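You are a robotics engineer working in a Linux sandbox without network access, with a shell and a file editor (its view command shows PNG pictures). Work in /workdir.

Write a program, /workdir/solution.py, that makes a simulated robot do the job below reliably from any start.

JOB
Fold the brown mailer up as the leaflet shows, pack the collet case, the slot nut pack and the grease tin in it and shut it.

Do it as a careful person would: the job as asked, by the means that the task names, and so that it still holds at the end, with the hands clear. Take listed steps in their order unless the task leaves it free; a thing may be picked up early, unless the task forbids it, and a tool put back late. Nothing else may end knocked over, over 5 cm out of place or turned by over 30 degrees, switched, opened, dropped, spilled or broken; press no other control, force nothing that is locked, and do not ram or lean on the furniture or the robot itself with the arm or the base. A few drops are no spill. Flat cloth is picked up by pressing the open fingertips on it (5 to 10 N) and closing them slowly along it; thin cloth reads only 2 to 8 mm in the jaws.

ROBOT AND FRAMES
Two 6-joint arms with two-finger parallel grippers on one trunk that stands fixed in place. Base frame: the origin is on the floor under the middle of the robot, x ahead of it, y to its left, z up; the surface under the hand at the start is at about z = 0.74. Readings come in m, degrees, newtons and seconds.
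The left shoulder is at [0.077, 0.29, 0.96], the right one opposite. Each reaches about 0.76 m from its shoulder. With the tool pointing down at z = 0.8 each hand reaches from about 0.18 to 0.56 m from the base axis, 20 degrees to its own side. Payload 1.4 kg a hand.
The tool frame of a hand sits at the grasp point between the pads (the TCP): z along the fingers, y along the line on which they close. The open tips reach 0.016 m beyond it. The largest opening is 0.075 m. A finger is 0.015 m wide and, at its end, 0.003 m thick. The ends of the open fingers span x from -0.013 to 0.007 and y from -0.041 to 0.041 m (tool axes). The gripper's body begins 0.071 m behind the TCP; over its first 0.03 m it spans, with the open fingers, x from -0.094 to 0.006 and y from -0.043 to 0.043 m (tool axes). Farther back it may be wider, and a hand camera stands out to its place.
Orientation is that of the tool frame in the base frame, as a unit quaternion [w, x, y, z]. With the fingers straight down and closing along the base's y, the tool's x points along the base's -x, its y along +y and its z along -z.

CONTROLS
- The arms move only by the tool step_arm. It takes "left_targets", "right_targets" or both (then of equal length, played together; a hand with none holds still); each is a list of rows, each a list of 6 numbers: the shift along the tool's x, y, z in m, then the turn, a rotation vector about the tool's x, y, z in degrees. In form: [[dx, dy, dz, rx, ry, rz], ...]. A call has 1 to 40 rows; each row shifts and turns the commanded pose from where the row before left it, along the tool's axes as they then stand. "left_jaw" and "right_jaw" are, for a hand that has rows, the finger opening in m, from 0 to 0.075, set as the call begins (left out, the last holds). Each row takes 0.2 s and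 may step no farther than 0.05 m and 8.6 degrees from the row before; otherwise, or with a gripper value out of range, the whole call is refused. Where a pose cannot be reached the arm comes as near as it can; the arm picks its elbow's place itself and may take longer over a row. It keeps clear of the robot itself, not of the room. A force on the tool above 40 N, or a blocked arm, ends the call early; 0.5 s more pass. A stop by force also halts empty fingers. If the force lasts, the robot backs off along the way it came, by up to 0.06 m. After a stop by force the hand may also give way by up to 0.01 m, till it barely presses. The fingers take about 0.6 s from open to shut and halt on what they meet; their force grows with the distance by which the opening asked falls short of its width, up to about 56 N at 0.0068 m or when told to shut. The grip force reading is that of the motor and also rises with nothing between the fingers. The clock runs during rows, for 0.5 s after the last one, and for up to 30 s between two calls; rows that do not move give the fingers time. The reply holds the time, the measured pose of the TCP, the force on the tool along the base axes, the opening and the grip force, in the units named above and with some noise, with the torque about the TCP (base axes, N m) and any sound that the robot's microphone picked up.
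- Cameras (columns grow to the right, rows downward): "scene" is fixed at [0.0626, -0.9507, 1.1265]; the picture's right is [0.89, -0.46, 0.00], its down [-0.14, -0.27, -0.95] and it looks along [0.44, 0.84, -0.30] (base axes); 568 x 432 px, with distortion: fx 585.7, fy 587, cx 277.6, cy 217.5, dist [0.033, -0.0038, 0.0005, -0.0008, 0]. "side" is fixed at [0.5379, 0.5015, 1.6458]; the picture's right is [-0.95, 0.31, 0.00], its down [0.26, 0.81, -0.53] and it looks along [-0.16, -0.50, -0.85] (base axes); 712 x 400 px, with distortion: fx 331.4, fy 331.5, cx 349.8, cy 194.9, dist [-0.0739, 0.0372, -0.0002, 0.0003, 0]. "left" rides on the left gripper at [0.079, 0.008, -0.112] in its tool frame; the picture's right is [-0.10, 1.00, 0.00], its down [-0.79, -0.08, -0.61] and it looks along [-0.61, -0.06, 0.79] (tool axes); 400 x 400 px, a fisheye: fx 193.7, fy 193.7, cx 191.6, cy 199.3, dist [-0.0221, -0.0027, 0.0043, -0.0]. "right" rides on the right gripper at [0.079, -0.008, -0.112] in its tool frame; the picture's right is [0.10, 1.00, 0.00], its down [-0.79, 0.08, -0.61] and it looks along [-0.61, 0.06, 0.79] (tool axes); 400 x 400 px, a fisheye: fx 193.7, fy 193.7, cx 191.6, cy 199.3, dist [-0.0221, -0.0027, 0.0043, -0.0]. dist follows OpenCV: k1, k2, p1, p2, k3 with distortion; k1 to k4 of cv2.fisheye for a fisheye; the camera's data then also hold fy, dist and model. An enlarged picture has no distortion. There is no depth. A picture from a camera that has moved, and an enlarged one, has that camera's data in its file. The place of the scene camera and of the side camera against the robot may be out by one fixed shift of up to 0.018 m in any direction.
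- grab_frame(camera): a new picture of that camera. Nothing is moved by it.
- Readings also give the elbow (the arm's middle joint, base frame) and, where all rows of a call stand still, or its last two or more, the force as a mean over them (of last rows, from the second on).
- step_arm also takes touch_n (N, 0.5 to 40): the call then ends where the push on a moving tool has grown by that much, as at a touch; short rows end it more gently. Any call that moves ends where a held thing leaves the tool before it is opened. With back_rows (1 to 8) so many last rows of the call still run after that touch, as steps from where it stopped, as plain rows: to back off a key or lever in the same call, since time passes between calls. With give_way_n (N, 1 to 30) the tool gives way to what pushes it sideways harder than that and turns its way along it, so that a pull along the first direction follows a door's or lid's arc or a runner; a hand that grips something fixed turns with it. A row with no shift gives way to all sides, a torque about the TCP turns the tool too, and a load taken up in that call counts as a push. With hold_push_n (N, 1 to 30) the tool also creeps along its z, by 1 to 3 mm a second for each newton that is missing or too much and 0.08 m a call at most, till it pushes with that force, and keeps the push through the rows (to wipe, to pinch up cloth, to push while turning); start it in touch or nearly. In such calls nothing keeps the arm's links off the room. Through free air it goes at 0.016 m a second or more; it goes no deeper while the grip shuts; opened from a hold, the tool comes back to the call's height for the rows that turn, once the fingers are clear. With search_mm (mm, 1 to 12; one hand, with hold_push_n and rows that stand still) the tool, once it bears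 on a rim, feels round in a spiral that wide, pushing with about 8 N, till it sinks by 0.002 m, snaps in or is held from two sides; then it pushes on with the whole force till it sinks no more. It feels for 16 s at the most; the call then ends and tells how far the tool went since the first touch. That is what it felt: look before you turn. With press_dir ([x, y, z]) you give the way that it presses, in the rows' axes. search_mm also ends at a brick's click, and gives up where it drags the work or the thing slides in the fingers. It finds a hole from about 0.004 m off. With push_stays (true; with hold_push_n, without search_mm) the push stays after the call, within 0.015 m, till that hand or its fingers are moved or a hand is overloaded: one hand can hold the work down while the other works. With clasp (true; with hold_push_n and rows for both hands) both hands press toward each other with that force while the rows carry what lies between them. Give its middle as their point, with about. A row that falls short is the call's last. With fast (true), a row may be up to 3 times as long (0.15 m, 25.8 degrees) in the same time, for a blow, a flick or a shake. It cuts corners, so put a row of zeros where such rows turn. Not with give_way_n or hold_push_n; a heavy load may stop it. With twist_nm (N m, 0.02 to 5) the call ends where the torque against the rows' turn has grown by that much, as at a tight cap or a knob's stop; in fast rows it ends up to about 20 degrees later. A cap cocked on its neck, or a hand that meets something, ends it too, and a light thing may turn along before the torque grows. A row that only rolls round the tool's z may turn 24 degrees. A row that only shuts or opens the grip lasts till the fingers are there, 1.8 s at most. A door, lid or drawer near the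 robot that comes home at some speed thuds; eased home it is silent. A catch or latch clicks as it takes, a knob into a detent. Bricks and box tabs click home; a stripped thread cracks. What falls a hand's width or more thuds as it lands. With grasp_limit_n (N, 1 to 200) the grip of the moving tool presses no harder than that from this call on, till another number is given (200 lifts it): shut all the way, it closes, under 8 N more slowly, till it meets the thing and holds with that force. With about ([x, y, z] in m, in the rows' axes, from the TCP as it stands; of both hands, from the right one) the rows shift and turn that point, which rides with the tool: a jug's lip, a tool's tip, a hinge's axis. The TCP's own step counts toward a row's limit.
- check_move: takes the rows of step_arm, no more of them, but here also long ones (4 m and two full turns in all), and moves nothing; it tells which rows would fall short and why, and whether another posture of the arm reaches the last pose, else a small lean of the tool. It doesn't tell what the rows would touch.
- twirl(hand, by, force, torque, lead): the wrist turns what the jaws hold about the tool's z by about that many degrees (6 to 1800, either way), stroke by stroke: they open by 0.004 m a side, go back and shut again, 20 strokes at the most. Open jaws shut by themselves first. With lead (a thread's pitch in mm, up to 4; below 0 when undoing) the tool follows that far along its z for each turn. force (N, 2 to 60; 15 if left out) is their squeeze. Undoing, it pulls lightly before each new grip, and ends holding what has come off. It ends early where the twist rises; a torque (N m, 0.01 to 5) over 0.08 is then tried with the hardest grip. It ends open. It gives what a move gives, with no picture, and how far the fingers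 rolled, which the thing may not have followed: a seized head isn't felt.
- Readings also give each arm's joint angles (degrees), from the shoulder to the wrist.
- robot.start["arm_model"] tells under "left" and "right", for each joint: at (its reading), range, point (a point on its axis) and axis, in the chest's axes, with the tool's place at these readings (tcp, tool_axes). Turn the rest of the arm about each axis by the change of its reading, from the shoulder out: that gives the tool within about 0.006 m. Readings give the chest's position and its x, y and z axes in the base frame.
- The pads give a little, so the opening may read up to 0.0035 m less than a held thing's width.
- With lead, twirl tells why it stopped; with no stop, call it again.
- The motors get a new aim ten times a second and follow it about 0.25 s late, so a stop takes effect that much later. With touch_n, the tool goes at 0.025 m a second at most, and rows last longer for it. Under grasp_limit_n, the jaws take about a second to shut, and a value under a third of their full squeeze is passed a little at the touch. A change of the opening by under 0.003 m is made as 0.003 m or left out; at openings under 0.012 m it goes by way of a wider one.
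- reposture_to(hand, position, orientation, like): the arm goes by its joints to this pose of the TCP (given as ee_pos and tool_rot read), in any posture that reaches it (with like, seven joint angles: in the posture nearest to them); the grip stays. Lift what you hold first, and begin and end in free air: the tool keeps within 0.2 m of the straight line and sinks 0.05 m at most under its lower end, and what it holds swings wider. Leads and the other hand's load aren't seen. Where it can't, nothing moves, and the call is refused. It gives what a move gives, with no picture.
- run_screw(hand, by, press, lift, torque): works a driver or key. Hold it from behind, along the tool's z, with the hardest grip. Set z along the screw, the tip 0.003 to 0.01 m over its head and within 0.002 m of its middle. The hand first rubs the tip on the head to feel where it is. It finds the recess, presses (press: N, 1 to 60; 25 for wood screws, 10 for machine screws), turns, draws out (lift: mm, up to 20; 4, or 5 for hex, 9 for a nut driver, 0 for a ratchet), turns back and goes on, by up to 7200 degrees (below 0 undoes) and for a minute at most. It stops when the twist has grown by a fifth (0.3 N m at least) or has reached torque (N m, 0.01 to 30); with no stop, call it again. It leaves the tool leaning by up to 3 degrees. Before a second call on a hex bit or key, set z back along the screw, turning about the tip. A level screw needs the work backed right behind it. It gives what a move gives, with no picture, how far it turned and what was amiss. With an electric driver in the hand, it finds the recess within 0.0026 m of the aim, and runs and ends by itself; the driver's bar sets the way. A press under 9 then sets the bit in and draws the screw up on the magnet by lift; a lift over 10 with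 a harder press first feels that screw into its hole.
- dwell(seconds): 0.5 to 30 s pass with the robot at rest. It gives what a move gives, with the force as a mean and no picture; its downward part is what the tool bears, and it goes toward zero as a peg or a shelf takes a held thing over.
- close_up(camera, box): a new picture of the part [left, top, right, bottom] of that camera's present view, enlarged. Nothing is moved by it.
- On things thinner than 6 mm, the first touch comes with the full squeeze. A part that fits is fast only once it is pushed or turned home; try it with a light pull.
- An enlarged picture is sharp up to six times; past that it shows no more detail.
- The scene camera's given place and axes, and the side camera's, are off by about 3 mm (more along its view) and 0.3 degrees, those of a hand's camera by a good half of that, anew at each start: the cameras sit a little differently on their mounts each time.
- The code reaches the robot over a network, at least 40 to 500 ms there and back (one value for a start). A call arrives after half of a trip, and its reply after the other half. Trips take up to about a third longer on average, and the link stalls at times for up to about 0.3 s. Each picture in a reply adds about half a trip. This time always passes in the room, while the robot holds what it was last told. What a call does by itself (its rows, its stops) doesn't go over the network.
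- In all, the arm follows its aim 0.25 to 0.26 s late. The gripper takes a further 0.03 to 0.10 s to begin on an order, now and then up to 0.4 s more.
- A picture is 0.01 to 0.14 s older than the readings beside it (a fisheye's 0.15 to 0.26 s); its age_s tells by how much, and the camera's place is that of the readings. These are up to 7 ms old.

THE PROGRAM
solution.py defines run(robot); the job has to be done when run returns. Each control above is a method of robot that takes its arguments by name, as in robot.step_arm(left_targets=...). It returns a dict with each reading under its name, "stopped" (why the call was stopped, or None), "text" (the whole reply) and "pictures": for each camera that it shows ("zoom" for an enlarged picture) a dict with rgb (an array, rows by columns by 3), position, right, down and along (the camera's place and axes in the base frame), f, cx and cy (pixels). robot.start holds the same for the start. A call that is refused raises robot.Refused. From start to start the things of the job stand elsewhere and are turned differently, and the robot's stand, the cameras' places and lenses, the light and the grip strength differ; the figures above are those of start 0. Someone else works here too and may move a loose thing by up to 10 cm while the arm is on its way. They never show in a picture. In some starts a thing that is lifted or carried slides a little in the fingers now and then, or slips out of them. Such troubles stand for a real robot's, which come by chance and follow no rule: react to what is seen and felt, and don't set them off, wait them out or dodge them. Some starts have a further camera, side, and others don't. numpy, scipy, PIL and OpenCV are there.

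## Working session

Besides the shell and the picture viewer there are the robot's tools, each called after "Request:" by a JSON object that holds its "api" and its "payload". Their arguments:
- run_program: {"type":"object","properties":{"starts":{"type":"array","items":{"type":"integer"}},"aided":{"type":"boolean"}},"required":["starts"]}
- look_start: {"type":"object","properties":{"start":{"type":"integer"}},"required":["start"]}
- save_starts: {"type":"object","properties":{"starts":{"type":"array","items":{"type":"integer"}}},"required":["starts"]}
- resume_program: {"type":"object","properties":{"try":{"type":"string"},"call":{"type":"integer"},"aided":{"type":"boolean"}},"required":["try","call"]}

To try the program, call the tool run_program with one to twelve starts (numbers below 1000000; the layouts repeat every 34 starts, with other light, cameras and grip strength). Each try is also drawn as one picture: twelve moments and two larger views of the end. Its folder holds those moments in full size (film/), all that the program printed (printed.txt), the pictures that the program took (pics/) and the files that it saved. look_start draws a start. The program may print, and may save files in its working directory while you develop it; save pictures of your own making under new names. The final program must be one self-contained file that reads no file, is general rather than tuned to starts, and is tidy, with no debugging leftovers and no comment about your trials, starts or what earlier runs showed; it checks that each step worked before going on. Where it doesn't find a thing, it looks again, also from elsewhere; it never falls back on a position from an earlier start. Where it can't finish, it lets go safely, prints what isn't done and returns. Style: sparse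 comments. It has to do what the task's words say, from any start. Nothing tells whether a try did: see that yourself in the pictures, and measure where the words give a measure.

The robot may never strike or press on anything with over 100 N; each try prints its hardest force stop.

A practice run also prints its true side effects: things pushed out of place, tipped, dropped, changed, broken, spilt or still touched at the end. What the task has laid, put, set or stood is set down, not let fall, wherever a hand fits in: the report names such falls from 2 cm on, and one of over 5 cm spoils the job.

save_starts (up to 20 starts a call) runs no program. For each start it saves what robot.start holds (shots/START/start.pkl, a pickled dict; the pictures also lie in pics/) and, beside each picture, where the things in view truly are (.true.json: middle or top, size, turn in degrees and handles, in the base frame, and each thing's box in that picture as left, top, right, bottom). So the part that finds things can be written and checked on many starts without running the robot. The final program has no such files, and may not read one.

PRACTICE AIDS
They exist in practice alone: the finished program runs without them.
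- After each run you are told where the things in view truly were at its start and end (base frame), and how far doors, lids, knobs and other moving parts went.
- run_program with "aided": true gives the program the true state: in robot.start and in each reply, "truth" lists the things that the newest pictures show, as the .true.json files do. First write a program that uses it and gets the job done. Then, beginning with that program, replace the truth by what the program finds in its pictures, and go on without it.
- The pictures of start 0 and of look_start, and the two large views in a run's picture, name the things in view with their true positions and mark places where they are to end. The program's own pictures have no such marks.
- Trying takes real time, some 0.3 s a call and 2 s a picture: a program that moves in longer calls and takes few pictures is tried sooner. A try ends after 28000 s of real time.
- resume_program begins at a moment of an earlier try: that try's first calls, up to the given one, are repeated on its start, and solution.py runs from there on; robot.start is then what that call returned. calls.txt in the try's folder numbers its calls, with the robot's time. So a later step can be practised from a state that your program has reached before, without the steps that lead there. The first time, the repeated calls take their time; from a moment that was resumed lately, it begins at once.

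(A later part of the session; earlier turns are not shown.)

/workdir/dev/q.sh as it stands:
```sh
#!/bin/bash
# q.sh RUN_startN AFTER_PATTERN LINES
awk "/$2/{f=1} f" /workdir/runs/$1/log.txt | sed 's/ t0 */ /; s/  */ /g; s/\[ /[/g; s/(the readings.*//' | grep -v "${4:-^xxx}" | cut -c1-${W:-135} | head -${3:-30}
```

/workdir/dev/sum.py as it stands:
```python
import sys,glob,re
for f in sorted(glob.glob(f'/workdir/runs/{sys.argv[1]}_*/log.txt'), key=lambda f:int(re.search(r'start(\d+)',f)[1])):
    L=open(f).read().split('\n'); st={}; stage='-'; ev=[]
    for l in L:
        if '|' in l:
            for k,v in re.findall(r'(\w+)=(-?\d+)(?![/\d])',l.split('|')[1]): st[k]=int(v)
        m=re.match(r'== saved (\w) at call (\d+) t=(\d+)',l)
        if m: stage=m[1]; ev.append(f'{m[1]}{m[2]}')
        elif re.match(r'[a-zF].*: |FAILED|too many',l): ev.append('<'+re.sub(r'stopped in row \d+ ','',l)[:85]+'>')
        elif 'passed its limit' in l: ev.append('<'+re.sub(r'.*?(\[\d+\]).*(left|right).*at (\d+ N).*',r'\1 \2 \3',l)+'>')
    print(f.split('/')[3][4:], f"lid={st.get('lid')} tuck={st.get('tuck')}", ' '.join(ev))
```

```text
truly, at the start (base frame, m): brown mailer middle [0.261, -0.083, 0.741], turned -70.0 degrees; collet case middle [0.414, -0.29, 0.75], turned -52.0 degrees; brown mailer inside top [0.265, -0.081, 0.743], turned -70.0 degrees; slot nut pack middle [0.319, -0.429, 0.751], turned -125.0 degrees; grease tin middle [0.32, 0.252, 0.749], turned -158.0 degrees; brown mailer left back ear middle [0.296, 0.051, 0.741], turned to 0.0 degrees (shut 90.0, open 0.0); brown mailer right inner wall middle [0.322, -0.251, 0.741], turned to 0.0 degrees (shut 90.0, open 0.0); brown mailer left outer wall middle [0.22, 0.03, 0.741], turned to -0.0 degrees (shut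 90.0, open 0.0); brown mailer left wall top middle [0.209, 0.058, 0.741], turned to 0.0 degrees (shut 90.0, open 0.0); brown mailer right wall top middle [0.312, -0.224, 0.741], turned to 0.0 degrees (shut 90.0, open 0.0); brown mailer back wall middle [0.337, -0.055, 0.741], turned to -0.0 degrees (shut 90.0, open 0.0); brown mailer left inner wall middle [0.199, 0.086, 0.741], turned to 0.0 degrees (shut 90.0, open 0.0); brown mailer left lid wing middle [0.377, 0.067, 0.741], turned to 0.0 degrees (shut 90.0, open 0.0); brown mailer right outer wall middle [0.302, -0.195, 0.741], turned to -0.0 degrees (shut 90.0, open 0.0); brown mailer left front ear middle [0.147, -0.003, 0.741], turned to -0.0 degrees (shut 90.0, open 0.0); brown mailer lid middle [0.411, -0.028, 0.741], turned to -0.0 degrees (shut 90.0, open 0.0)
truly, at the end (base frame, m): brown mailer middle [0.402, 0.021, 0.741], turned -91.0 degrees; collet case middle [0.401, -0.031, 0.753], turned 0.0 degrees; brown mailer inside top [0.406, 0.021, 0.743], turned -91.0 degrees; slot nut pack middle [0.395, 0.076, 0.754], turned 170.0 degrees; brown mailer left wall top middle [0.403, 0.112, 0.795], turned to 81.5 degrees (shut 90.0, open 0.0); brown mailer right wall top middle [0.401, -0.069, 0.795], turned to 81.6 degrees (shut 90.0, open 0.0); brown mailer left back ear middle [0.433, 0.111, 0.766], turned to 89.5 degrees (shut 90.0, open 0.0); brown mailer right back ear middle [0.431, -0.069, 0.766], turned to 89.5 degrees (shut 90.0, open 0.0); brown mailer left outer wall middle [0.403, 0.115, 0.768], turned to 89.5 degrees (shut 90.0, open 0.0); brown mailer right outer wall middle [0.401, -0.072, 0.768], turned to 89.5 degrees (shut 90.0, open 0.0); brown mailer left lid wing middle [0.403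, 0.104, 0.773], turned to 88.8 degrees (shut 90.0, open 0.0); brown mailer right lid wing middle [0.401, -0.061, 0.773], turned to 88.8 degrees (shut 90.0, open 0.0); brown mailer left inner wall middle [0.403, 0.108, 0.77], turned to 97.7 degrees (shut 90.0, open 0.0); brown mailer right inner wall middle [0.401, -0.065, 0.769], turned to 97.6 degrees (shut 90.0, open 0.0); brown mailer right front ear middle [0.37, -0.068, 0.767], turned to 89.5 degrees (shut 90.0, open 0.0); brown mailer lid middle [0.402, 0.021, 0.792], turned to 91.1 degrees (shut 90.0, open 0.0)
truly, parts that move: brown mailer left back ear turns from 90 (shut) to 0 (open) degrees: 0 at the start, -3.7 to 138 on the way, 89.5 at the end; brown mailer right inner wall turns from 90 (shut) to 0 (open) degrees: 0 at the start, 0 to 110.9 on the way, 97.6 at the end; brown mailer left outer wall turns from 90 (shut) to 0 (open) degrees: -0 at the start, -0 to 90.4 on the way, 89.5 at the end; brown mailer left wall top turns from 90 (shut) to 0 (open) degrees: 0 at the start, 0 to 98.3 on the way, 81.5 at the end; brown mailer right wall top turns from 90 (shut) to 0 (open) degrees: 0 at the start, 0 to 98.1 on the way, 81.6 at the end; brown mailer back wall turns from 90 (shut) to 0 (open) degrees: -0 at the start, -0 to 91.5 on the way, 91.4 at the end; brown mailer left inner wall turns from 90 (shut) to 0 (open) degrees: 0 at the start, 0 to 107.1 on the way, 97.7 at the end; brown mailer left lid wing turns from 90 (shut) to 0 (open) degrees: 0 at the start, -6.2 to 90.5 on the way, 88.8 at the end
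[443] off | 402,21 y-90.6 t0 
[446] seen [396.6  31.8 -89.1] err [-5.4 10.8  1.6] lid=91/82
== saved z at call 446 t=947

start 109: the program ran to its end; ended at 988 s after 432 calls; force stops 0; side effects: none; picture: runs/113_start109/film.png
truly, at the start (base frame, m): brown mailer middle [0.259, 0.145, 0.741], turned -93.0 degrees; collet case middle [0.298, -0.142, 0.75], turned 0.0 degrees; brown mailer inside top [0.263, 0.145, 0.743], turned -93.0 degrees; slot nut pack middle [0.473, -0.068, 0.751], turned -118.0 degrees; grease tin middle [0.419, 0.348, 0.749], turned -87.0 degrees; brown mailer right wall top middle [0.251, -0.005, 0.741], turned to 0.0 degrees (shut 90.0, open 0.0); brown mailer right inner wall middle [0.25, -0.034, 0.741], turned to 0.0 degrees (shut 90.0, open 0.0); brown mailer left outer wall middle [0.265, 0.265, 0.741], turned to -0.0 degrees (shut 90.0, open 0.0); brown mailer left wall top middle [0.267, 0.295, 0.741], turned to 0.0 degrees (shut 90.0, open 0.0); brown mailer right outer wall middle [0.253, 0.025, 0.741], turned to -0.0 degrees (shut 90.0, open 0.0); brown mailer left back ear middle [0.344, 0.254, 0.741], turned to 0.0 degrees (shut 90.0, open 0.0); brown mailer left inner wall middle [0.269, 0.324, 0.741], turned to 0.0 degrees (shut 90.0, open 0.0); brown mailer right back ear middle [0.332, 0.028, 0.741], turned to 0.0 degrees (shut 90.0, open 0.0); brown mailer right front ear middle [0.174, 0.036, 0.741], turned to -0.0 degrees (shut 90.0, open 0.0); brown mailer left front ear middle [0.186, 0.263, 0.741], turned to -0.0 degrees (shut 90.0, open 0.0); brown mailer left lid wing middle [0.425, 0.238, 0.741], turned to 0.0 degrees (shut 90.0, open 0.0)
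truly, at the end (base frame, m): brown mailer middle [0.406, 0.019, 0.741], turned -92.0 degrees; collet case middle [0.398, -0.031, 0.753], turned 178.0 degrees; slot nut pack middle [0.406, 0.077, 0.754], turned 169.0 degrees; grease tin middle [0.396, 0.023, 0.752], turned -88.0 degrees; brown mailer left wall top middle [0.41, 0.11, 0.795], turned to 82.1 degrees (shut 90.0, open 0.0); brown mailer right wall top middle [0.403, -0.071, 0.795], turned to 81.4 degrees (shut 90.0, open 0.0); brown mailer left back ear middle [0.44, 0.108, 0.766], turned to 89.5 degrees (shut 90.0, open 0.0); brown mailer left outer wall middle [0.41, 0.113, 0.768], turned to 89.5 degrees (shut 90.0, open 0.0); brown mailer right outer wall middle [0.403, -0.074, 0.768], turned to 89.5 degrees (shut 90.0, open 0.0); brown mailer left lid wing middle [0.41, 0.102, 0.773], turned to 88.8 degrees (shut 90.0, open 0.0); brown mailer left inner wall middle [0.41, 0.106, 0.769], turned to 97.1 degrees (shut 90.0, open 0.0); brown mailer right lid wing middle [0.403, -0.063, 0.773], turned to 88.8 degrees (shut 90.0, open 0.0); brown mailer right inner wall middle [0.403, -0.067, 0.77], turned to 97.7 degrees (shut 90.0, open 0.0); brown mailer left front ear middle [0.379, 0.111, 0.767], turned to 89.5 degrees (shut 90.0, open 0.0); brown mailer right front ear middle [0.372, -0.069, 0.767], turned to 89.5 degrees (shut 90.0, open 0.0); brown mailer lid middle [0.407, 0.019, 0.792], turned to 91.2 degrees (shut 90.0, open 0.0)
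truly, parts that move: brown mailer right wall top turns from 90 (shut) to 0 (open) degrees: 0 at the start, 0 to 94.1 on the way, 81.4 at the end; brown mailer right inner wall turns from 90 (shut) to 0 (open) degrees: 0 at the start, 0 to 110.4 on the way, 97.7 at the end; brown mailer left outer wall turns from 90 (shut) to 0 (open) degrees: -0 at the start, -0.3 to 90.5 on the way, 89.5 at the end; brown mailer left wall top turns from 90 (shut) to 0 (open) degrees: 0 at the start, 0 to 98.9 on the way, 82.1 at the end; brown mailer right outer wall turns from 90 (shut) to 0 (open) degrees: -0 at the start, -0 to 90.5 on the way, 89.5 at the end; brown mailer left back ear turns from 90 (shut) to 0 (open) degrees: 0 at the start, -4 to 134.7 on the way, 89.5 at the end; brown mailer left inner wall turns from 90 (shut) to 0 (open) degrees: 0 at the start, 0 to 106.4 on the way, 97.1 at the end; brown mailer right back ear turns from 90 (shut) to 0 (open) degrees: 0 at the start, -4 to 134.4 on the way, 89.5 at the end
[429] off | 406,19 y-92.4 t0 
[432] seen [395.4  31.9 -90.7] err [-10.6  12.9   1.4] lid=91/83 topL=82/79 topR=81/77
== saved z at call 432 t=987

start 110: the program ran to its end; ended at 134 s after 65 calls; force stops 0; side effects: none; picture: runs/113_start110/film.png
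truly, at the start (base frame, m): brown mailer middle [0.318, 0.165, 0.741], turned 171.0 degrees; collet case middle [0.482, 0.022, 0.75], turned -100.0 degrees; brown mailer inside top [0.318, 0.161, 0.743], turned 171.0 degrees; slot nut pack middle [0.361, -0.258, 0.751], turned 118.0 degrees; grease tin middle [0.405, 0.39, 0.749], turned -63.0 degrees; brown mailer tuck flap middle [0.282, -0.067, 0.741], turned to -0.0 degrees (shut 90.0, open 0.0); brown mailer lid middle [0.294, 0.007, 0.741], turned to -0.0 degrees (shut 90.0, open 0.0); brown mailer right lid wing middle [0.194, 0.022, 0.741], turned to 0.0 degrees (shut 90.0, open 0.0); brown mailer left lid wing middle [0.394, -0.009, 0.741], turned to 0.0 degrees (shut 90.0, open 0.0); brown mailer back wall middle [0.306, 0.085, 0.741], turned to -0.0 degrees (shut 90.0, open 0.0); brown mailer right back ear middle [0.194, 0.104, 0.741], turned to 0.0 degrees (shut 90.0, open 0.0); brown mailer front wall middle [0.33, 0.244, 0.741], turned to 0.0 degrees (shut 90.0, open 0.0); brown mailer left back ear middle [0.418, 0.069, 0.741], turned to 0.0 degrees (shut 90.0, open 0.0); brown mailer right front ear middle [0.218, 0.26, 0.741], turned to -0.0 degrees (shut 90.0, open 0.0); brown mailer right outer wall middle [0.2, 0.183, 0.741], turned to -0.0 degrees (shut 90.0, open 0.0); brown mailer left front ear middle [0.442, 0.226, 0.741], turned to -0.0 degrees (shut 90.0, open 0.0)
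truly, at the end (base frame, m): brown mailer middle [0.318, 0.165, 0.741], turned 171.0 degrees; collet case middle [0.482, 0.022, 0.75], turned -100.0 degrees; brown mailer inside top [0.318, 0.161, 0.743], turned 171.0 degrees; slot nut pack middle [0.361, -0.258, 0.751], turned 118.0 degrees; grease tin middle [0.405, 0.39, 0.749], turned -63.0 degrees; brown mailer left lid wing middle [0.394, -0.009, 0.741], turned to 0.0 degrees (shut 90.0, open 0.0); brown mailer left back ear middle [0.418, 0.069, 0.741], turned to 0.0 degrees (shut 90.0, open 0.0); brown mailer lid middle [0.294, 0.007, 0.741], turned to -0.0 degrees (shut 90.0, open 0.0); brown mailer left wall top middle [0.466, 0.142, 0.741], turned to 0.0 degrees (shut 90.0, open 0.0); brown mailer left inner wall middle [0.495, 0.137, 0.741], turned to 0.0 degrees (shut 90.0, open 0.0); brown mailer left outer wall middle [0.437, 0.146, 0.741], turned to -0.0 degrees (shut 90.0, open 0.0); brown mailer tuck flap middle [0.282, -0.067, 0.741], turned to -0.0 degrees (shut 90.0, open 0.0); brown mailer back wall middle [0.306, 0.085, 0.741], turned to -0.0 degrees (shut 90.0, open 0.0); brown mailer front wall middle [0.33, 0.244, 0.741], turned to 0.0 degrees (shut 90.0, open 0.0); brown mailer right front ear middle [0.218, 0.26, 0.741], turned to -0.0 degrees (shut 90.0, open 0.0); brown mailer left front ear middle [0.442, 0.226, 0.741], turned to -0.0 degrees (shut 90.0, open 0.0)
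truly, parts that move: brown mailer tuck flap turns from 90 (shut) to 0 (open) degrees: -0 at the start, -0 to -0 on the way, -0 at the end; brown mailer lid turns from 90 (shut) to 0 (open) degrees: -0 at the start, -0 to -0 on the way, -0 at the end; brown mailer right lid wing turns from 90 (shut) to 0 (open) degrees: 0 at the start, 0 to 0 on the way, 0 at the end; brown mailer left lid wing turns from 90 (shut) to 0 (open) degrees: 0 at the start, 0 to 0 on the way, 0 at the end; brown mailer back wall turns from 90 (shut) to 0 (open) degrees: -0 at the start, -0 to -0 on the way, -0 at the end; brown mailer right back ear turns from 90 (shut) to 0 (open) degrees: 0 at the start, 0 to 0 on the way, 0 at the end; brown mailer front wall turns from 90 (shut) to 0 (open) degrees: 0 at the start, 0 to 0 on the way, 0 at the end; brown mailer left back ear turns from 90 (shut) to 0 (open) degrees: 0 at the start, 0 to 0 on the way, 0 at the end
[65] collet [453.   11.5] err [-29.  -10.5] 33
FAILED Trouble('the collet case cannot be picked up') [('arrange', 1241), ('clear', 1113), ('park', 1078), ('pick_up', 1063)]
[65]  | 318,165 y170.9 t0

start 124: the program ran to its end; ended at 1519 s after 847 calls; force stops 0; side effects: none; picture: runs/113_start124/film.png
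truly, at the start (base frame, m): brown mailer middle [0.352, 0.064, 0.741], turned -93.0 degrees; collet case middle [0.297, -0.332, 0.75], turned 36.0 degrees; brown mailer inside top [0.356, 0.064, 0.743], turned -93.0 degrees; slot nut pack middle [0.28, -0.157, 0.751], turned -6.0 degrees; grease tin middle [0.47, 0.344, 0.749], turned 100.0 degrees; brown mailer left front ear middle [0.278, 0.181, 0.741], turned to -0.0 degrees (shut 90.0, open 0.0); brown mailer left outer wall middle [0.357, 0.184, 0.741], turned to -0.0 degrees (shut 90.0, open 0.0); brown mailer front wall middle [0.272, 0.068, 0.741], turned to 0.0 degrees (shut 90.0, open 0.0); brown mailer left wall top middle [0.358, 0.214, 0.741], turned to 0.0 degrees (shut 90.0, open 0.0); brown mailer left inner wall middle [0.36, 0.243, 0.741], turned to 0.0 degrees (shut 90.0, open 0.0); brown mailer left back ear middle [0.436, 0.174, 0.741], turned to 0.0 degrees (shut 90.0, open 0.0); brown mailer back wall middle [0.432, 0.061, 0.741], turned to -0.0 degrees (shut 90.0, open 0.0); brown mailer right inner wall middle [0.344, -0.115, 0.741], turned to 0.0 degrees (shut 90.0, open 0.0); brown mailer right wall top middle [0.345, -0.085, 0.741], turned to 0.0 degrees (shut 90.0, open 0.0); brown mailer right outer wall middle [0.347, -0.055, 0.741], turned to -0.0 degrees (shut 90.0, open 0.0); brown mailer right front ear middle [0.268, -0.045, 0.741], turned to -0.0 degrees (shut 90.0, open 0.0)
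truly, at the end (base frame, m): brown mailer middle [0.403, 0.032, 0.741], turned -90.0 degrees; collet case middle [0.401, -0.022, 0.753], turned 3.0 degrees; brown mailer inside top [0.407, 0.032, 0.743], turned -90.0 degrees; slot nut pack middle [0.399, 0.088, 0.754], turned -5.0 degrees; grease tin middle [0.389, 0.034, 0.752], turned 97.0 degrees; leaflet middle [0.52, -0.312, 0.873], turned -111.0 degrees; brown mailer right wall top middle [0.403, -0.058, 0.795], turned to 81.4 degrees (shut 90.0, open 0.0); brown mailer left wall top middle [0.403, 0.122, 0.795], turned to 81.3 degrees (shut 90.0, open 0.0); brown mailer right back ear middle [0.433, -0.058, 0.766], turned to 89.5 degrees (shut 90.0, open 0.0); brown mailer left back ear middle [0.432, 0.122, 0.766], turned to 89.5 degrees (shut 90.0, open 0.0); brown mailer right outer wall middle [0.403, -0.062, 0.768], turned to 89.5 degrees (shut 90.0, open 0.0); brown mailer left outer wall middle [0.403, 0.126, 0.768], turned to 89.5 degrees (shut 90.0, open 0.0); brown mailer right lid wing middle [0.403, -0.05, 0.773], turned to 88.8 degrees (shut 90.0, open 0.0); brown mailer right inner wall middle [0.403, -0.054, 0.77], turned to 97.7 degrees (shut 90.0, open 0.0); brown mailer left lid wing middle [0.403, 0.114, 0.773], turned to 88.8 degrees (shut 90.0, open 0.0); brown mailer left inner wall middle [0.403, 0.118, 0.77], turned to 97.8 degrees (shut 90.0, open 0.0)
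truly, parts that move: brown mailer left front ear turns from 90 (shut) to 0 (open) degrees: -0 at the start, -4.4 to 146 on the way, 89.5 at the end; brown mailer left outer wall turns from 90 (shut) to 0 (open) degrees: -0 at the start, -0.5 to 90.5 on the way, 89.5 at the end; brown mailer front wall turns from 90 (shut) to 0 (open) degrees: 0 at the start, 0 to 139.7 on the way, 89.1 at the end; brown mailer left wall top turns from 90 (shut) to 0 (open) degrees: 0 at the start, -0.4 to 98.5 on the way, 81.3 at the end; brown mailer left inner wall turns from 90 (shut) to 0 (open) degrees: 0 at the start, -0.2 to 110.1 on the way, 97.8 at the end; brown mailer left back ear turns from 90 (shut) to 0 (open) degrees: 0 at the start, -3 to 132.2 on the way, 89.5 at the end; brown mailer back wall turns from 90 (shut) to 0 (open) degrees: -0 at the start, -0 to 91.5 on the way, 91.4 at the end; brown mailer right inner wall turns from 90 (shut) to 0 (open) degrees: 0 at the start, -0.2 to 113.2 on the way, 97.7 at the end
[844] off | 403,32 y-90.0 t0 
[847] seen [399.2  38.7 -89.7] err [-3.8  6.7  0.3] lid=91/84
== saved z at call 847 t=1519

start 127: the program ran to its end; ended at 1026 s after 507 calls; force stops 2, the hardest at 40 N; side effects: none; picture: runs/113_start127/film.png
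truly, at the start (base frame, m): brown mailer middle [0.367, -0.035, 0.741], turned -25.0 degrees; collet case middle [0.222, -0.348, 0.75], turned -17.0 degrees; brown mailer inside top [0.369, -0.031, 0.743], turned -25.0 degrees; slot nut pack middle [0.253, -0.206, 0.751], turned -170.0 degrees; grease tin middle [0.238, 0.28, 0.749], turned -63.0 degrees; brown mailer left outer wall middle [0.259, 0.017, 0.741], turned to -0.0 degrees (shut 90.0, open 0.0); brown mailer left wall top middle [0.232, 0.029, 0.741], turned to 0.0 degrees (shut 90.0, open 0.0); brown mailer left back ear middle [0.299, 0.085, 0.741], turned to 0.0 degrees (shut 90.0, open 0.0); brown mailer left inner wall middle [0.206, 0.042, 0.741], turned to 0.0 degrees (shut 90.0, open 0.0); brown mailer left front ear middle [0.231, -0.058, 0.741], turned to -0.0 degrees (shut 90.0, open 0.0); brown mailer left lid wing middle [0.345, 0.154, 0.741], turned to 0.0 degrees (shut 90.0, open 0.0); brown mailer back wall middle [0.402, 0.038, 0.741], turned to -0.0 degrees (shut 90.0, open 0.0); brown mailer front wall middle [0.333, -0.107, 0.741], turned to 0.0 degrees (shut 90.0, open 0.0); brown mailer lid middle [0.436, 0.109, 0.741], turned to -0.0 degrees (shut 90.0, open 0.0); brown mailer right front ear middle [0.436, -0.155, 0.741], turned to -0.0 degrees (shut 90.0, open 0.0); brown mailer tuck flap middle [0.468, 0.177, 0.741], turned to -0.0 degrees (shut 90.0, open 0.0)
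truly, at the end (base frame, m): brown mailer middle [0.4, 0.033, 0.741], turned -91.0 degrees; collet case middle [0.396, -0.018, 0.753], turned -1.0 degrees; slot nut pack middle [0.398, 0.088, 0.754], turned 171.0 degrees; grease tin middle [0.268, 0.228, 0.749], turned -59.0 degrees; brown mailer right wall top middle [0.4, -0.057, 0.795], turned to 82.2 degrees (shut 90.0, open 0.0); brown mailer left wall top middle [0.401, 0.124, 0.795], turned to 80.9 degrees (shut 90.0, open 0.0); brown mailer left back ear middle [0.431, 0.123, 0.766], turned to 89.5 degrees (shut 90.0, open 0.0); brown mailer right outer wall middle [0.399, -0.06, 0.768], turned to 89.5 degrees (shut 90.0, open 0.0); brown mailer left outer wall middle [0.402, 0.127, 0.768], turned to 89.5 degrees (shut 90.0, open 0.0); brown mailer right lid wing middle [0.4, -0.049, 0.773], turned to 88.8 degrees (shut 90.0, open 0.0); brown mailer right inner wall middle [0.4, -0.053, 0.769], turned to 97.0 degrees (shut 90.0, open 0.0); brown mailer left lid wing middle [0.401, 0.116, 0.773], turned to 88.8 degrees (shut 90.0, open 0.0); brown mailer left inner wall middle [0.401, 0.12, 0.77], turned to 98.2 degrees (shut 90.0, open 0.0); brown mailer right front ear middle [0.369, -0.056, 0.767], turned to 89.5 degrees (shut 90.0, open 0.0); brown mailer left front ear middle [0.371, 0.124, 0.767], turned to 89.5 degrees (shut 90.0, open 0.0); brown mailer lid middle [0.401, 0.033, 0.792], turned to 91.1 degrees (shut 90.0, open 0.0)
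truly, parts that move: brown mailer left outer wall turns from 90 (shut) to 0 (open) degrees: -0 at the start, -0.8 to 90.5 on the way, 89.5 at the end; brown mailer left wall top turns from 90 (shut) to 0 (open) degrees: 0 at the start, -0.2 to 98.4 on the way, 80.9 at the end; brown mailer left back ear turns from 90 (shut) to 0 (open) degrees: 0 at the start, -4.6 to 134.3 on the way, 89.5 at the end; brown mailer left inner wall turns from 90 (shut) to 0 (open) degrees: 0 at the start, -0.1 to 110 on the way, 98.2 at the end; brown mailer left front ear turns from 90 (shut) to 0 (open) degrees: -0 at the start, -2.1 to 146.6 on the way, 89.5 at the end; brown mailer left lid wing turns from 90 (shut) to 0 (open) degrees: 0 at the start, -5.8 to 91.6 on the way, 88.8 at the end; brown mailer back wall turns from 90 (shut) to 0 (open) degrees: -0 at the start, -0 to 91.5 on the way, 91.4 at the end; brown mailer front wall turns from 90 (shut) to 0 (open) degrees: 0 at the start, 0 to 138.8 on the way, 89.1 at the end
[504] off | 400,33 y-91.2 t0 
[507] seen [399.5  37.7 -90.5] err [-0.5  4.7  0.4] lid=91/82 topL=81/78 topR=82/78 innerR=97/100
== saved z at call 507 t=1026

start 130: the program ran to its end; ended at 992 s after 488 calls; force stops 0; side effects: none; picture: runs/113_start130/film.png
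truly, at the start (base frame, m): brown mailer middle [0.368, 0.209, 0.741], turned 56.0 degrees; collet case middle [0.41, -0.128, 0.75], turned 136.0 degrees; brown mailer inside top [0.364, 0.211, 0.743], turned 56.0 degrees; slot nut pack middle [0.299, -0.048, 0.751], turned 150.0 degrees; grease tin middle [0.238, 0.478, 0.749], turned 173.0 degrees; brown mailer lid middle [0.236, 0.299, 0.741], turned to -0.0 degrees (shut 90.0, open 0.0); brown mailer right lid wing middle [0.293, 0.383, 0.741], turned to 0.0 degrees (shut 90.0, open 0.0); brown mailer tuck flap middle [0.174, 0.341, 0.741], turned to -0.0 degrees (shut 90.0, open 0.0); brown mailer left inner wall middle [0.266, 0.061, 0.741], turned to 0.0 degrees (shut 90.0, open 0.0); brown mailer back wall middle [0.301, 0.254, 0.741], turned to -0.0 degrees (shut 90.0, open 0.0); brown mailer left wall top middle [0.283, 0.085, 0.741], turned to 0.0 degrees (shut 90.0, open 0.0); brown mailer right back ear middle [0.367, 0.347, 0.741], turned to 0.0 degrees (shut 90.0, open 0.0); brown mailer left outer wall middle [0.3, 0.11, 0.741], turned to -0.0 degrees (shut 90.0, open 0.0); brown mailer left front ear middle [0.369, 0.07, 0.741], turned to -0.0 degrees (shut 90.0, open 0.0); brown mailer left lid wing middle [0.178, 0.216, 0.741], turned to 0.0 degrees (shut 90.0, open 0.0); brown mailer left back ear middle [0.238, 0.16, 0.741], turned to 0.0 degrees (shut 90.0, open 0.0)
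truly, at the end (base frame, m): brown mailer middle [0.401, 0.037, 0.741], turned -89.0 degrees; collet case middle [0.396, -0.015, 0.753], turned 178.0 degrees; brown mailer inside top [0.405, 0.037, 0.743], turned -89.0 degrees; slot nut pack middle [0.397, 0.094, 0.754], turned 172.0 degrees; grease tin middle [0.385, 0.042, 0.752], turned 92.0 degrees; brown mailer right wall top middle [0.402, -0.053, 0.795], turned to 80.6 degrees (shut 90.0, open 0.0); brown mailer left wall top middle [0.4, 0.127, 0.795], turned to 81.2 degrees (shut 90.0, open 0.0); brown mailer right back ear middle [0.432, -0.053, 0.766], turned to 89.5 degrees (shut 90.0, open 0.0); leaflet middle [0.565, -0.335, 0.873], turned -100.0 degrees; brown mailer left back ear middle [0.43, 0.127, 0.766], turned to 89.5 degrees (shut 90.0, open 0.0); brown mailer right outer wall middle [0.402, -0.057, 0.768], turned to 89.5 degrees (shut 90.0, open 0.0); brown mailer left outer wall middle [0.4, 0.131, 0.768], turned to 89.5 degrees (shut 90.0, open 0.0); brown mailer right lid wing middle [0.402, -0.045, 0.773], turned to 88.8 degrees (shut 90.0, open 0.0); brown mailer right inner wall middle [0.402, -0.049, 0.77], turned to 98.5 degrees (shut 90.0, open 0.0); brown mailer left lid wing middle [0.4, 0.119, 0.773], turned to 88.8 degrees (shut 90.0, open 0.0); brown mailer left inner wall middle [0.4, 0.123, 0.77], turned to 97.9 degrees (shut 90.0, open 0.0)
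truly, parts that move: brown mailer lid turns from 90 (shut) to 0 (open) degrees: -0 at the start, -0.3 to 91.1 on the way, 91.1 at the end; brown mailer right lid wing turns from 90 (shut) to 0 (open) degrees: 0 at the start, -0.1 to 92.1 on the way, 88.8 at the end; brown mailer tuck flap turns from 90 (shut) to 0 (open) degrees: -0 at the start, -0 to 119.4 on the way, 88.4 at the end; brown mailer left inner wall turns from 90 (shut) to 0 (open) degrees: 0 at the start, -0.2 to 107.7 on the way, 97.9 at the end; brown mailer back wall turns from 90 (shut) to 0 (open) degrees: -0 at the start, -0 to 91.5 on the way, 91.4 at the end; brown mailer left wall top turns from 90 (shut) to 0 (open) degrees: 0 at the start, -0.2 to 98.2 on the way, 81.2 at the end; brown mailer right back ear turns from 90 (shut) to 0 (open) degrees: 0 at the start, -1.1 to 135.2 on the way, 89.5 at the end; brown mailer left outer wall turns from 90 (shut) to 0 (open) degrees: -0 at the start, -0 to 90.5 on the way, 89.5 at the end
[485] off | 401,37 y-89.4 t0 
[488] seen [396.9  36.7 -89.8] err [-4.1 -0.3 -0.4] lid=91/84
== saved z at call 488 t=992

start 133: the program ran to its end; ended at 1099 s after 586 calls; force stops 2, the hardest at 40 N; side effects: none; picture: runs/113_start133/film.png
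truly, at the start (base frame, m): brown mailer middle [0.413, 0.152, 0.741], turned 2.0 degrees; collet case middle [0.283, -0.217, 0.75], turned 105.0 degrees; brown mailer inside top [0.413, 0.156, 0.743], turned 2.0 degrees; slot nut pack middle [0.461, -0.067, 0.751], turned -178.0 degrees; grease tin middle [0.29, 0.496, 0.749], turned -119.0 degrees; brown mailer left lid wing middle [0.306, 0.308, 0.741], turned to 0.0 degrees (shut 90.0, open 0.0); brown mailer lid middle [0.407, 0.312, 0.741], turned to -0.0 degrees (shut 90.0, open 0.0); brown mailer tuck flap middle [0.404, 0.387, 0.741], turned to -0.0 degrees (shut 90.0, open 0.0); brown mailer left front ear middle [0.303, 0.068, 0.741], turned to -0.0 degrees (shut 90.0, open 0.0); brown mailer left back ear middle [0.297, 0.227, 0.741], turned to 0.0 degrees (shut 90.0, open 0.0); brown mailer back wall middle [0.41, 0.233, 0.741], turned to -0.0 degrees (shut 90.0, open 0.0); brown mailer left wall top middle [0.264, 0.146, 0.741], turned to 0.0 degrees (shut 90.0, open 0.0); brown mailer front wall middle [0.417, 0.072, 0.741], turned to 0.0 degrees (shut 90.0, open 0.0); brown mailer left outer wall middle [0.293, 0.147, 0.741], turned to -0.0 degrees (shut 90.0, open 0.0); brown mailer left inner wall middle [0.234, 0.145, 0.741], turned to 0.0 degrees (shut 90.0, open 0.0); brown mailer right lid wing middle [0.508, 0.317, 0.741], turned to 0.0 degrees (shut 90.0, open 0.0)
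truly, at the end (base frame, m): brown mailer middle [0.407, 0.032, 0.741], turned -90.0 degrees; collet case middle [0.402, -0.019, 0.753], turned -179.0 degrees; slot nut pack middle [0.403, 0.09, 0.754], turned 170.0 degrees; grease tin middle [0.395, 0.035, 0.752], turned 161.0 degrees; brown mailer left wall top middle [0.407, 0.122, 0.795], turned to 81.6 degrees (shut 90.0, open 0.0); brown mailer right wall top middle [0.407, -0.058, 0.795], turned to 81.1 degrees (shut 90.0, open 0.0); brown mailer left back ear middle [0.437, 0.122, 0.766], turned to 89.5 degrees (shut 90.0, open 0.0); brown mailer right back ear middle [0.437, -0.058, 0.766], turned to 89.5 degrees (shut 90.0, open 0.0); brown mailer left outer wall middle [0.407, 0.125, 0.768], turned to 89.5 degrees (shut 90.0, open 0.0); brown mailer right outer wall middle [0.407, -0.062, 0.768], turned to 89.5 degrees (shut 90.0, open 0.0); brown mailer left lid wing middle [0.407, 0.114, 0.773], turned to 88.8 degrees (shut 90.0, open 0.0); brown mailer left inner wall middle [0.407, 0.118, 0.769], turned to 97.6 degrees (shut 90.0, open 0.0); brown mailer right lid wing middle [0.407, -0.05, 0.773], turned to 88.8 degrees (shut 90.0, open 0.0); brown mailer right inner wall middle [0.407, -0.054, 0.77], turned to 98.0 degrees (shut 90.0, open 0.0); leaflet middle [0.571, -0.359, 0.873], turned -96.0 degrees; brown mailer right front ear middle [0.376, -0.058, 0.767], turned to 89.5 degrees (shut 90.0, open 0.0)
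truly, parts that move: brown mailer left lid wing turns from 90 (shut) to 0 (open) degrees: 0 at the start, -4.5 to 90.4 on the way, 88.8 at the end; brown mailer lid turns from 90 (shut) to 0 (open) degrees: -0 at the start, -0.2 to 91.2 on the way, 91.2 at the end; brown mailer tuck flap turns from 90 (shut) to 0 (open) degrees: -0 at the start, -0 to 125.3 on the way, 88.4 at the end; brown mailer left front ear turns from 90 (shut) to 0 (open) degrees: -0 at the start, -3.7 to 143.3 on the way, 89.5 at the end; brown mailer left back ear turns from 90 (shut) to 0 (open) degrees: 0 at the start, -4.5 to 135.5 on the way, 89.5 at the end; brown mailer back wall turns from 90 (shut) to 0 (open) degrees: -0 at the start, -0 to 91.5 on the way, 91.4 at the end; brown mailer left wall top turns from 90 (shut) to 0 (open) degrees: 0 at the start, -0.1 to 98.1 on the way, 81.6 at the end; brown mailer front wall turns from 90 (shut) to 0 (open) degrees: 0 at the start, -0.1 to 139.4 on the way, 89.1 at the end
[583] off | 407,32 y-90.0 t0 
[586] seen [396.8  35.  -89.3] err [-10.2   3.    0.7] lid=91/82 outerL=90/85 topL=82/78
== saved z at call 586 t=1099
```

```bash
cd /workdir; python3 dev/sum.py 113
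```

```text
start102 lid=None tuck=None s40 <[80] right 45 N> <sliding the mailer: (right hand): the force on the tool passed its limit at 45 N (the> a107 <raising the front wall: the left arm cannot reach> <raising the front wall: the left arm cannot reach> <raising the front wall: the left arm cannot reach> <[183] right 40 N> <raising the front wall: (right hand): the force on the tool passed its limit at 40 N > <FAILED Trouble('raising the front wall failed') [('fold_front', 1660), ('attempt', 93>
start103 lid=91 tuck=88 s40 a53 <[78] right 40 N> <raising the front wall: (right hand): the force on the tool passed its limit at 40 N > f89 b122 e177 <[193] right 40 N> <rolling a side wall in: (right hand): the force on the tool passed its limit at 40 N > w321 p420 z469
start104 lid=91 tuck=88 s40 a56 f80 b113 e170 w300 p389 z435
start106 lid=91 tuck=88 s40 a95 f118 b152 e231 <[277] left 40 N> w381 p465 z511
start107 lid=91 tuck=88 s38 a85 f108 b142 e188 w331 <carrying the grease tin: (left hand): the held thing left the tool; the commanded pos> p424 z471
start108 lid=91 tuck=88 s40 a74 <[94] right 40 N> <raising the front wall: (right hand): the force on the tool passed its limit at 40 N > f105 b138 e207 w333 p399 z446
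start109 lid=91 tuck=88 s36 a84 f110 b141 e187 w318 p386 z432
start110 lid=None tuck=None s36 <FAILED Trouble('the collet case cannot be picked up') [('arrange', 1241), ('clear', 1>
start124 lid=91 tuck=88 s40 a83 f108 b142 e198 w586 <packing the collet case: the collet case cannot be picked up> p800 z847
start127 lid=91 tuck=88 s40 <[42] right 40 N> <sliding the mailer: (right hand): the force on the tool passed its limit at 40 N (the> <sliding the mailer: a finger slips off the edge> <sliding the mailer: a finger slips off the edge> a102 <[119] right 40 N> <raising the front wall: (right hand): the force on the tool passed its limit at 40 N > f130 b164 e219 w352 p463 z507
start130 lid=91 tuck=88 s36 a129 f153 b187 e243 w370 p439 z488
start133 lid=91 tuck=88 s40 <sliding the mailer: a finger slips off the edge> a123 <[143] right 40 N> <raising the front wall: (right hand): the force on the tool passed its limit at 40 N > f154 <[165] right 40 N> <raising the back wall: (right hand): the force on the tool passed its limit at 40 N (> b207 e253 w394 <carrying the collet case: (right hand): the held thing left the tool; the commanded p> p538 z586
```

```bash
cd /workdir; dev/q.sh 113_start102 '== saved s' 60 'span'; echo; dev/q.sh 113_start110 '== saved s' 20; echo;  dev/q.sh 113_start127 '== saved w' 26
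```

```text
== saved s at call 40 t=68
[55] drag [[40, 257], [-50, -107]] [14, 14] [490.4 59.1 39.9] -> [423.5 23.2 -28.5] | 392,49 y-34.5 
[58] fit 0.049 | 392,49 y-34.6 
[58] fit 0.038 | 392,49 y-34.6 
[58] fit 0.056 | 392,49 y-34.6 
[58] fit 0.047 | 392,49 y-34.6 
[61] seen [394.9 34.5 -37.1] err [2.9 -14.5 -2.5] 
[64] slot n [374.5 -202.5] err [-6.5 -15.5] -2
[76] slot n [336. -310.] err [-14. -11.] -0
[79] seen [395.6 34.7 -37. ] err [3.6 -14.3 -2.4] 
 [80] stopped: stopped in row 22 (right hand): the force on the tool passed its limit at 45 N 
sliding the mailer: stopped in row 22 (right hand): the force on the tool passed its limit at 45 N 
[91] seen [396.4 35.1 -36.4] err [3.4 -13.9 -2.5] 
[104] drag [[-126, 171], [140, 76]] [14, 26] [396.4 35.1 -36.4] -> [385. 35. -90.] | 376,53 y-90.0 
[107] seen [380.3 39.4 -92.5] err [4.3 -13.6 -2.2] 
== saved a at call 107 t=178
[110] hold -30 15 14 at [-34 11 -3] F [1 1 -15] w0.0 | 376,53 y-90.1 
[114] prised 23 r47/50 at [-133 -78 18] F [3 1 0] w75.0 | 376,53 y-90.2 feL=23
[115] prised 40 r47/50 at [-126 -78 30] F [3 1 0] w75.0 | 376,53 y-90.2 feL=39
[116] let go | 376,53 y-90.2 feL=15
[123] shut at [-107 -82 13] F [2 0 0] w2.2 | 376,53 y-90.2 feL=36
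raising the front wall: the left arm cannot reach
[134] seen [379.8 39.1 -92.5] err [3.8 -13.9 -2.3] front=1/12
[137] hold -30 15 14 at [-35 10 -3] F [0 0 -14] w0.0 | 376,53 y-90.0 
[144] shut at [-107 -79 17] F [4 1 -1] w2.2 | 376,53 y-89.3 front=10 feL=35
raising the front wall: the left arm cannot reach
[155] seen [379.1 38.3 -91.6] err [3.1 -14.7 -2.3] front=1/12 feL=16/13
[158] hold -30 15 14 at [-35 11 -3] F [1 1 -15] w0.0 | 376,53 y-89.3 front=1
[162] shut at [-108 -79 18] F [2 0 0] w2.2 | 375,52 y-88.4 front=9
raising the front wall: the left arm cannot reach
[173] seen [378.7 37.8 -90.8] err [3.7 -14.2 -2.4] front=1/12
[176] hold -30 15 14 at [-35 12 -3] F [-1 -1 -12] w0.0 | 375,52 y-88.4 front=1
 [183] stopped: stopped in row 1 (right hand): the force on the tool passed its limit at 40 N 
raising the front wall: stopped in row 1 (right hand): the force on the tool passed its limit at 40 N 
[194] seen [380.5 36.7 -90.4] err [3.5 -15.3 -2.3] front=1/11
FAILED Trouble('raising the front wall failed') [('fold_front', 1660), ('attempt', 933)]
[194] | 377,52 y-88.1 feL=17

== saved s at call 36 t=68
[42] collet [484. 18.] err [2. -4.] 1
[46] collet [465. -23.5] err [-17. -45.5] 87
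[49] collet [454. 31.] err [-28. 9.] -21
[52] collet [486. 20.] err [4. -2.] -1
[56] collet [461. -15.] err [-21. -37.] 58
[59] collet [449. 16.] err [-33. -6.] 16
[62] collet [465. -24.] err [-17. -46.] -88
[65] collet [453. 11.5] err [-29. -10.5] 33
FAILED Trouble('the collet case cannot be picked up') [('arrange', 1241), ('clear', 1113), ('park', 1078), ('pick_up', 1063)]
[65] | 318,165 y170.9 

== saved w at call 352 t=732
[355] collet [220. -343.5] err [-2. 4.5] 1
[365] collet [239. -345.5] err [-1. 2.5] 0
[368] seen [393.4 35.3 -89.9] err [-1.6 3.3 0.1] 
[371] collet [240. -342.5] err [0. 5.5] 1
 [376] text: right hand short: row 4 (row 4: the arm would meet the robot's body; short by 0.003 m and 0.0 degrees)
[379] collet [239.5 -342.5] err [-0.5 5.5] 0
[384] collet [240. -343.] err [0. 5.] 1
[393] down at [-51 -4 4] F [-1 1 -3] w41.4 | 395,32 y-90.0 back=89
[399] seen [393.3 36. -89.8] err [-1.7 4. 0.2] 
[399] {'coll': ([51, -4, 13], 0), 'slot': ([238, -142, 11], 0), 'grea': ([-248, -157, 9], 0)} | 395,32 y-90.0 
[402] slot n [251.5 -202.5] err [-1.5 3.5] 1
[414] slot n [242. -228.] err [-0. 3.] 0
[417] seen [393.9 35.4 -90. ] err [-1.1 3.4 -0. ] 
[420] slot n [241. -228.] err [-1. 3.] 0
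[434] down at [47 -8 3] F [1 2 -5] w37.4 | 395,32 y-90.0 
[440] seen [393.5 35.4 -89.9] err [-1.5 3.4 0.1] 
[440] {'coll': ([51, -4, 13], 0), 'slot': ([-46, -5, 14], 0), 'grea': ([-248, -157, 9], 0)} | 395,32 y-90.0 
[443] grease [235. 285.5] err [-3. 5.5] 0
[457] down at [-4 -16 -1] F [-1 -1 0] w39.9 | 395,32 y-90.0 
[463] seen [394. 35.2 -90. ] err [-1. 3.2 0. ] topR=82/78
[463] {'coll': ([51, -4, 13], 0), 'slot': ([-55, -3, 14], 0), 'grea': ([-196, -127, 9], 0)} | 395,32 y-90.0 
== saved p at call 463 t=920
[466] pinched at [-108 52 128] F [1 1 -2] w1.9 | 396,33 y-90.6 wingL=5
[466] pinched at [-108 53 127] F [1 0 -2] w2.1 | 396,33 y-90.6 
[467] over at [-83 21 125] F [1 0 0] w1.9 | 398,33 y-90.6 back=91 lid=5 wingL=91 wingR=89
```

```bash
cd /workdir; for s in 103 106 108 127 133; do echo == $s; grep -B3 -A1 'stopped: .*passed its limit' runs/113_start$s/log.txt | sed 's/ t0 */ /; s/  */ /g; s/(the readings.*//' | cut -c1-150; done
```

```text
== 103
[67] let go | 384,32 y-90.0 feL=19
[74] shut at [-106 -80 13] F [2 0 0] w2.0 | 384,32 y-90.0 feL=36
[75] over at [-112 -38 14] F [ 2 8 -4] w2.7 | 387,31 y-90.7 t1 front=139 back=1 feL=-3 feR=-10 beR=1
 [78] stopped: stopped in row 1 (right hand): the force on the tool passed its limit at 40 N 
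raising the front wall: stopped in row 1 (right hand): the force on the tool passed its limit at 40 N 
--
 [190] text: the right forearm leant on something, up to 8 N
 [191] text: the right forearm leant on something, up to 8 N
 [192] text: the right forearm leant on something, up to 7 N
 [193] stopped: stopped in row 7 (right hand): the force on the tool passed its limit at 40 N 
rolling a side wall in: stopped in row 7 (right hand): the force on the tool passed its limit at 40 N 
== 106
[270] down at [-92 2 3] F [ 0 1 -9] w2.9 | 387,81 y-87.3 
[272] (90, 88, 58, 0, 36, 56, 3, 42, 1) at [-61 -3 22] F [ 0 2 -3] w56.1 | 387,81 y-87.3 topR=98 innerR=47
[274] shut 13.5 at [-86 3 24] F [0 0 0] w12.1 | 387,81 y-87.1 outerR=90 topR=70 innerR=104
 [277] stopped: stopped in row 1 (left hand): the force on the tool passed its limit at 40 N 
[285] ears at [-94 2 15] F [0 0 0] w2.6 | 388,81 y-87.8 back=87 feL=88 beL=88 topR=78 innerR=101
== 108
[83] let go | 385,26 y-91.2 feL=14
[90] shut at [-107 -80 13] F [2 0 0] w2.0 | 385,26 y-91.2 feL=36
[91] over at [-113 -42 14] F [ 2 9 -4] w3.0 | 387,26 y-91.2 t2 front=139 back=2 feL=-3 feR=-10
 [94] stopped: stopped in row 1 (right hand): the force on the tool passed its limit at 40 N 
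raising the front wall: stopped in row 1 (right hand): the force on the tool passed its limit at 40 N 
== 127
[40] seen [365.4 -31.3 -25.2] err [-1.6 3.7 0.1] 
stations [376. 35. -90.] [374. 66.4 -90. ] [392. 33.6 -90. ]
== saved s at call 40 t=68
 [42] stopped: stopped in row 21 (right hand): the force on the tool passed its limit at 40 N 
sliding the mailer: stopped in row 21 (right hand): the force on the tool passed its limit at 40 N 
--
[111] let go | 385,35 y-92.4 feL=17
[115] shut at [-108 -80 14] F [ 2 -1 0] w2.1 | 385,35 y-92.3 feL=36
[116] over at [-114 -43 15] F [ 3 9 -4] w2.7 | 386,35 y-91.9 t3 front=139 back=3 feL=-2 feR=-8 beR=1
 [119] stopped: stopped in row 1 (right hand): the force on the tool passed its limit at 40 N 
raising the front wall: stopped in row 1 (right hand): the force on the tool passed its limit at 40 N 
== 133
[132] let go | 387,35 y-93.7 feL=14
[139] shut at [-105 -81 12] F [ 1 0 -1] w2.2 | 387,35 y-93.7 feL=35
[140] over at [-114 -33 12] F [ 3 6 -6] w2.4 | 392,36 y-96.5 front=139 feL=-4 feR=-10 beR=1
 [143] stopped: stopped in row 1 (right hand): the force on the tool passed its limit at 40 N 
raising the front wall: stopped in row 1 (right hand): the force on the tool passed its limit at 40 N 
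--
[158] span -8 z -0.7 -1.1 | 391,32 y-95.5 front=83 feL=3 feR=-1
[160] drag [[-204, 0], [204, 0]] (3, 3) [380.2 37. -94.7] -> [382. 35. -90.] | 395,31 y-90.7 
[163] seen [385.2 34.2 -89.9] err [-9.8 3.2 0.8] 
 [165] stopped: stopped in row 8 (right hand): the force on the tool passed its limit at 40 N 
raising the back wall: stopped in row 8 (right hand): the force on the tool passed its limit at 40 N 
```

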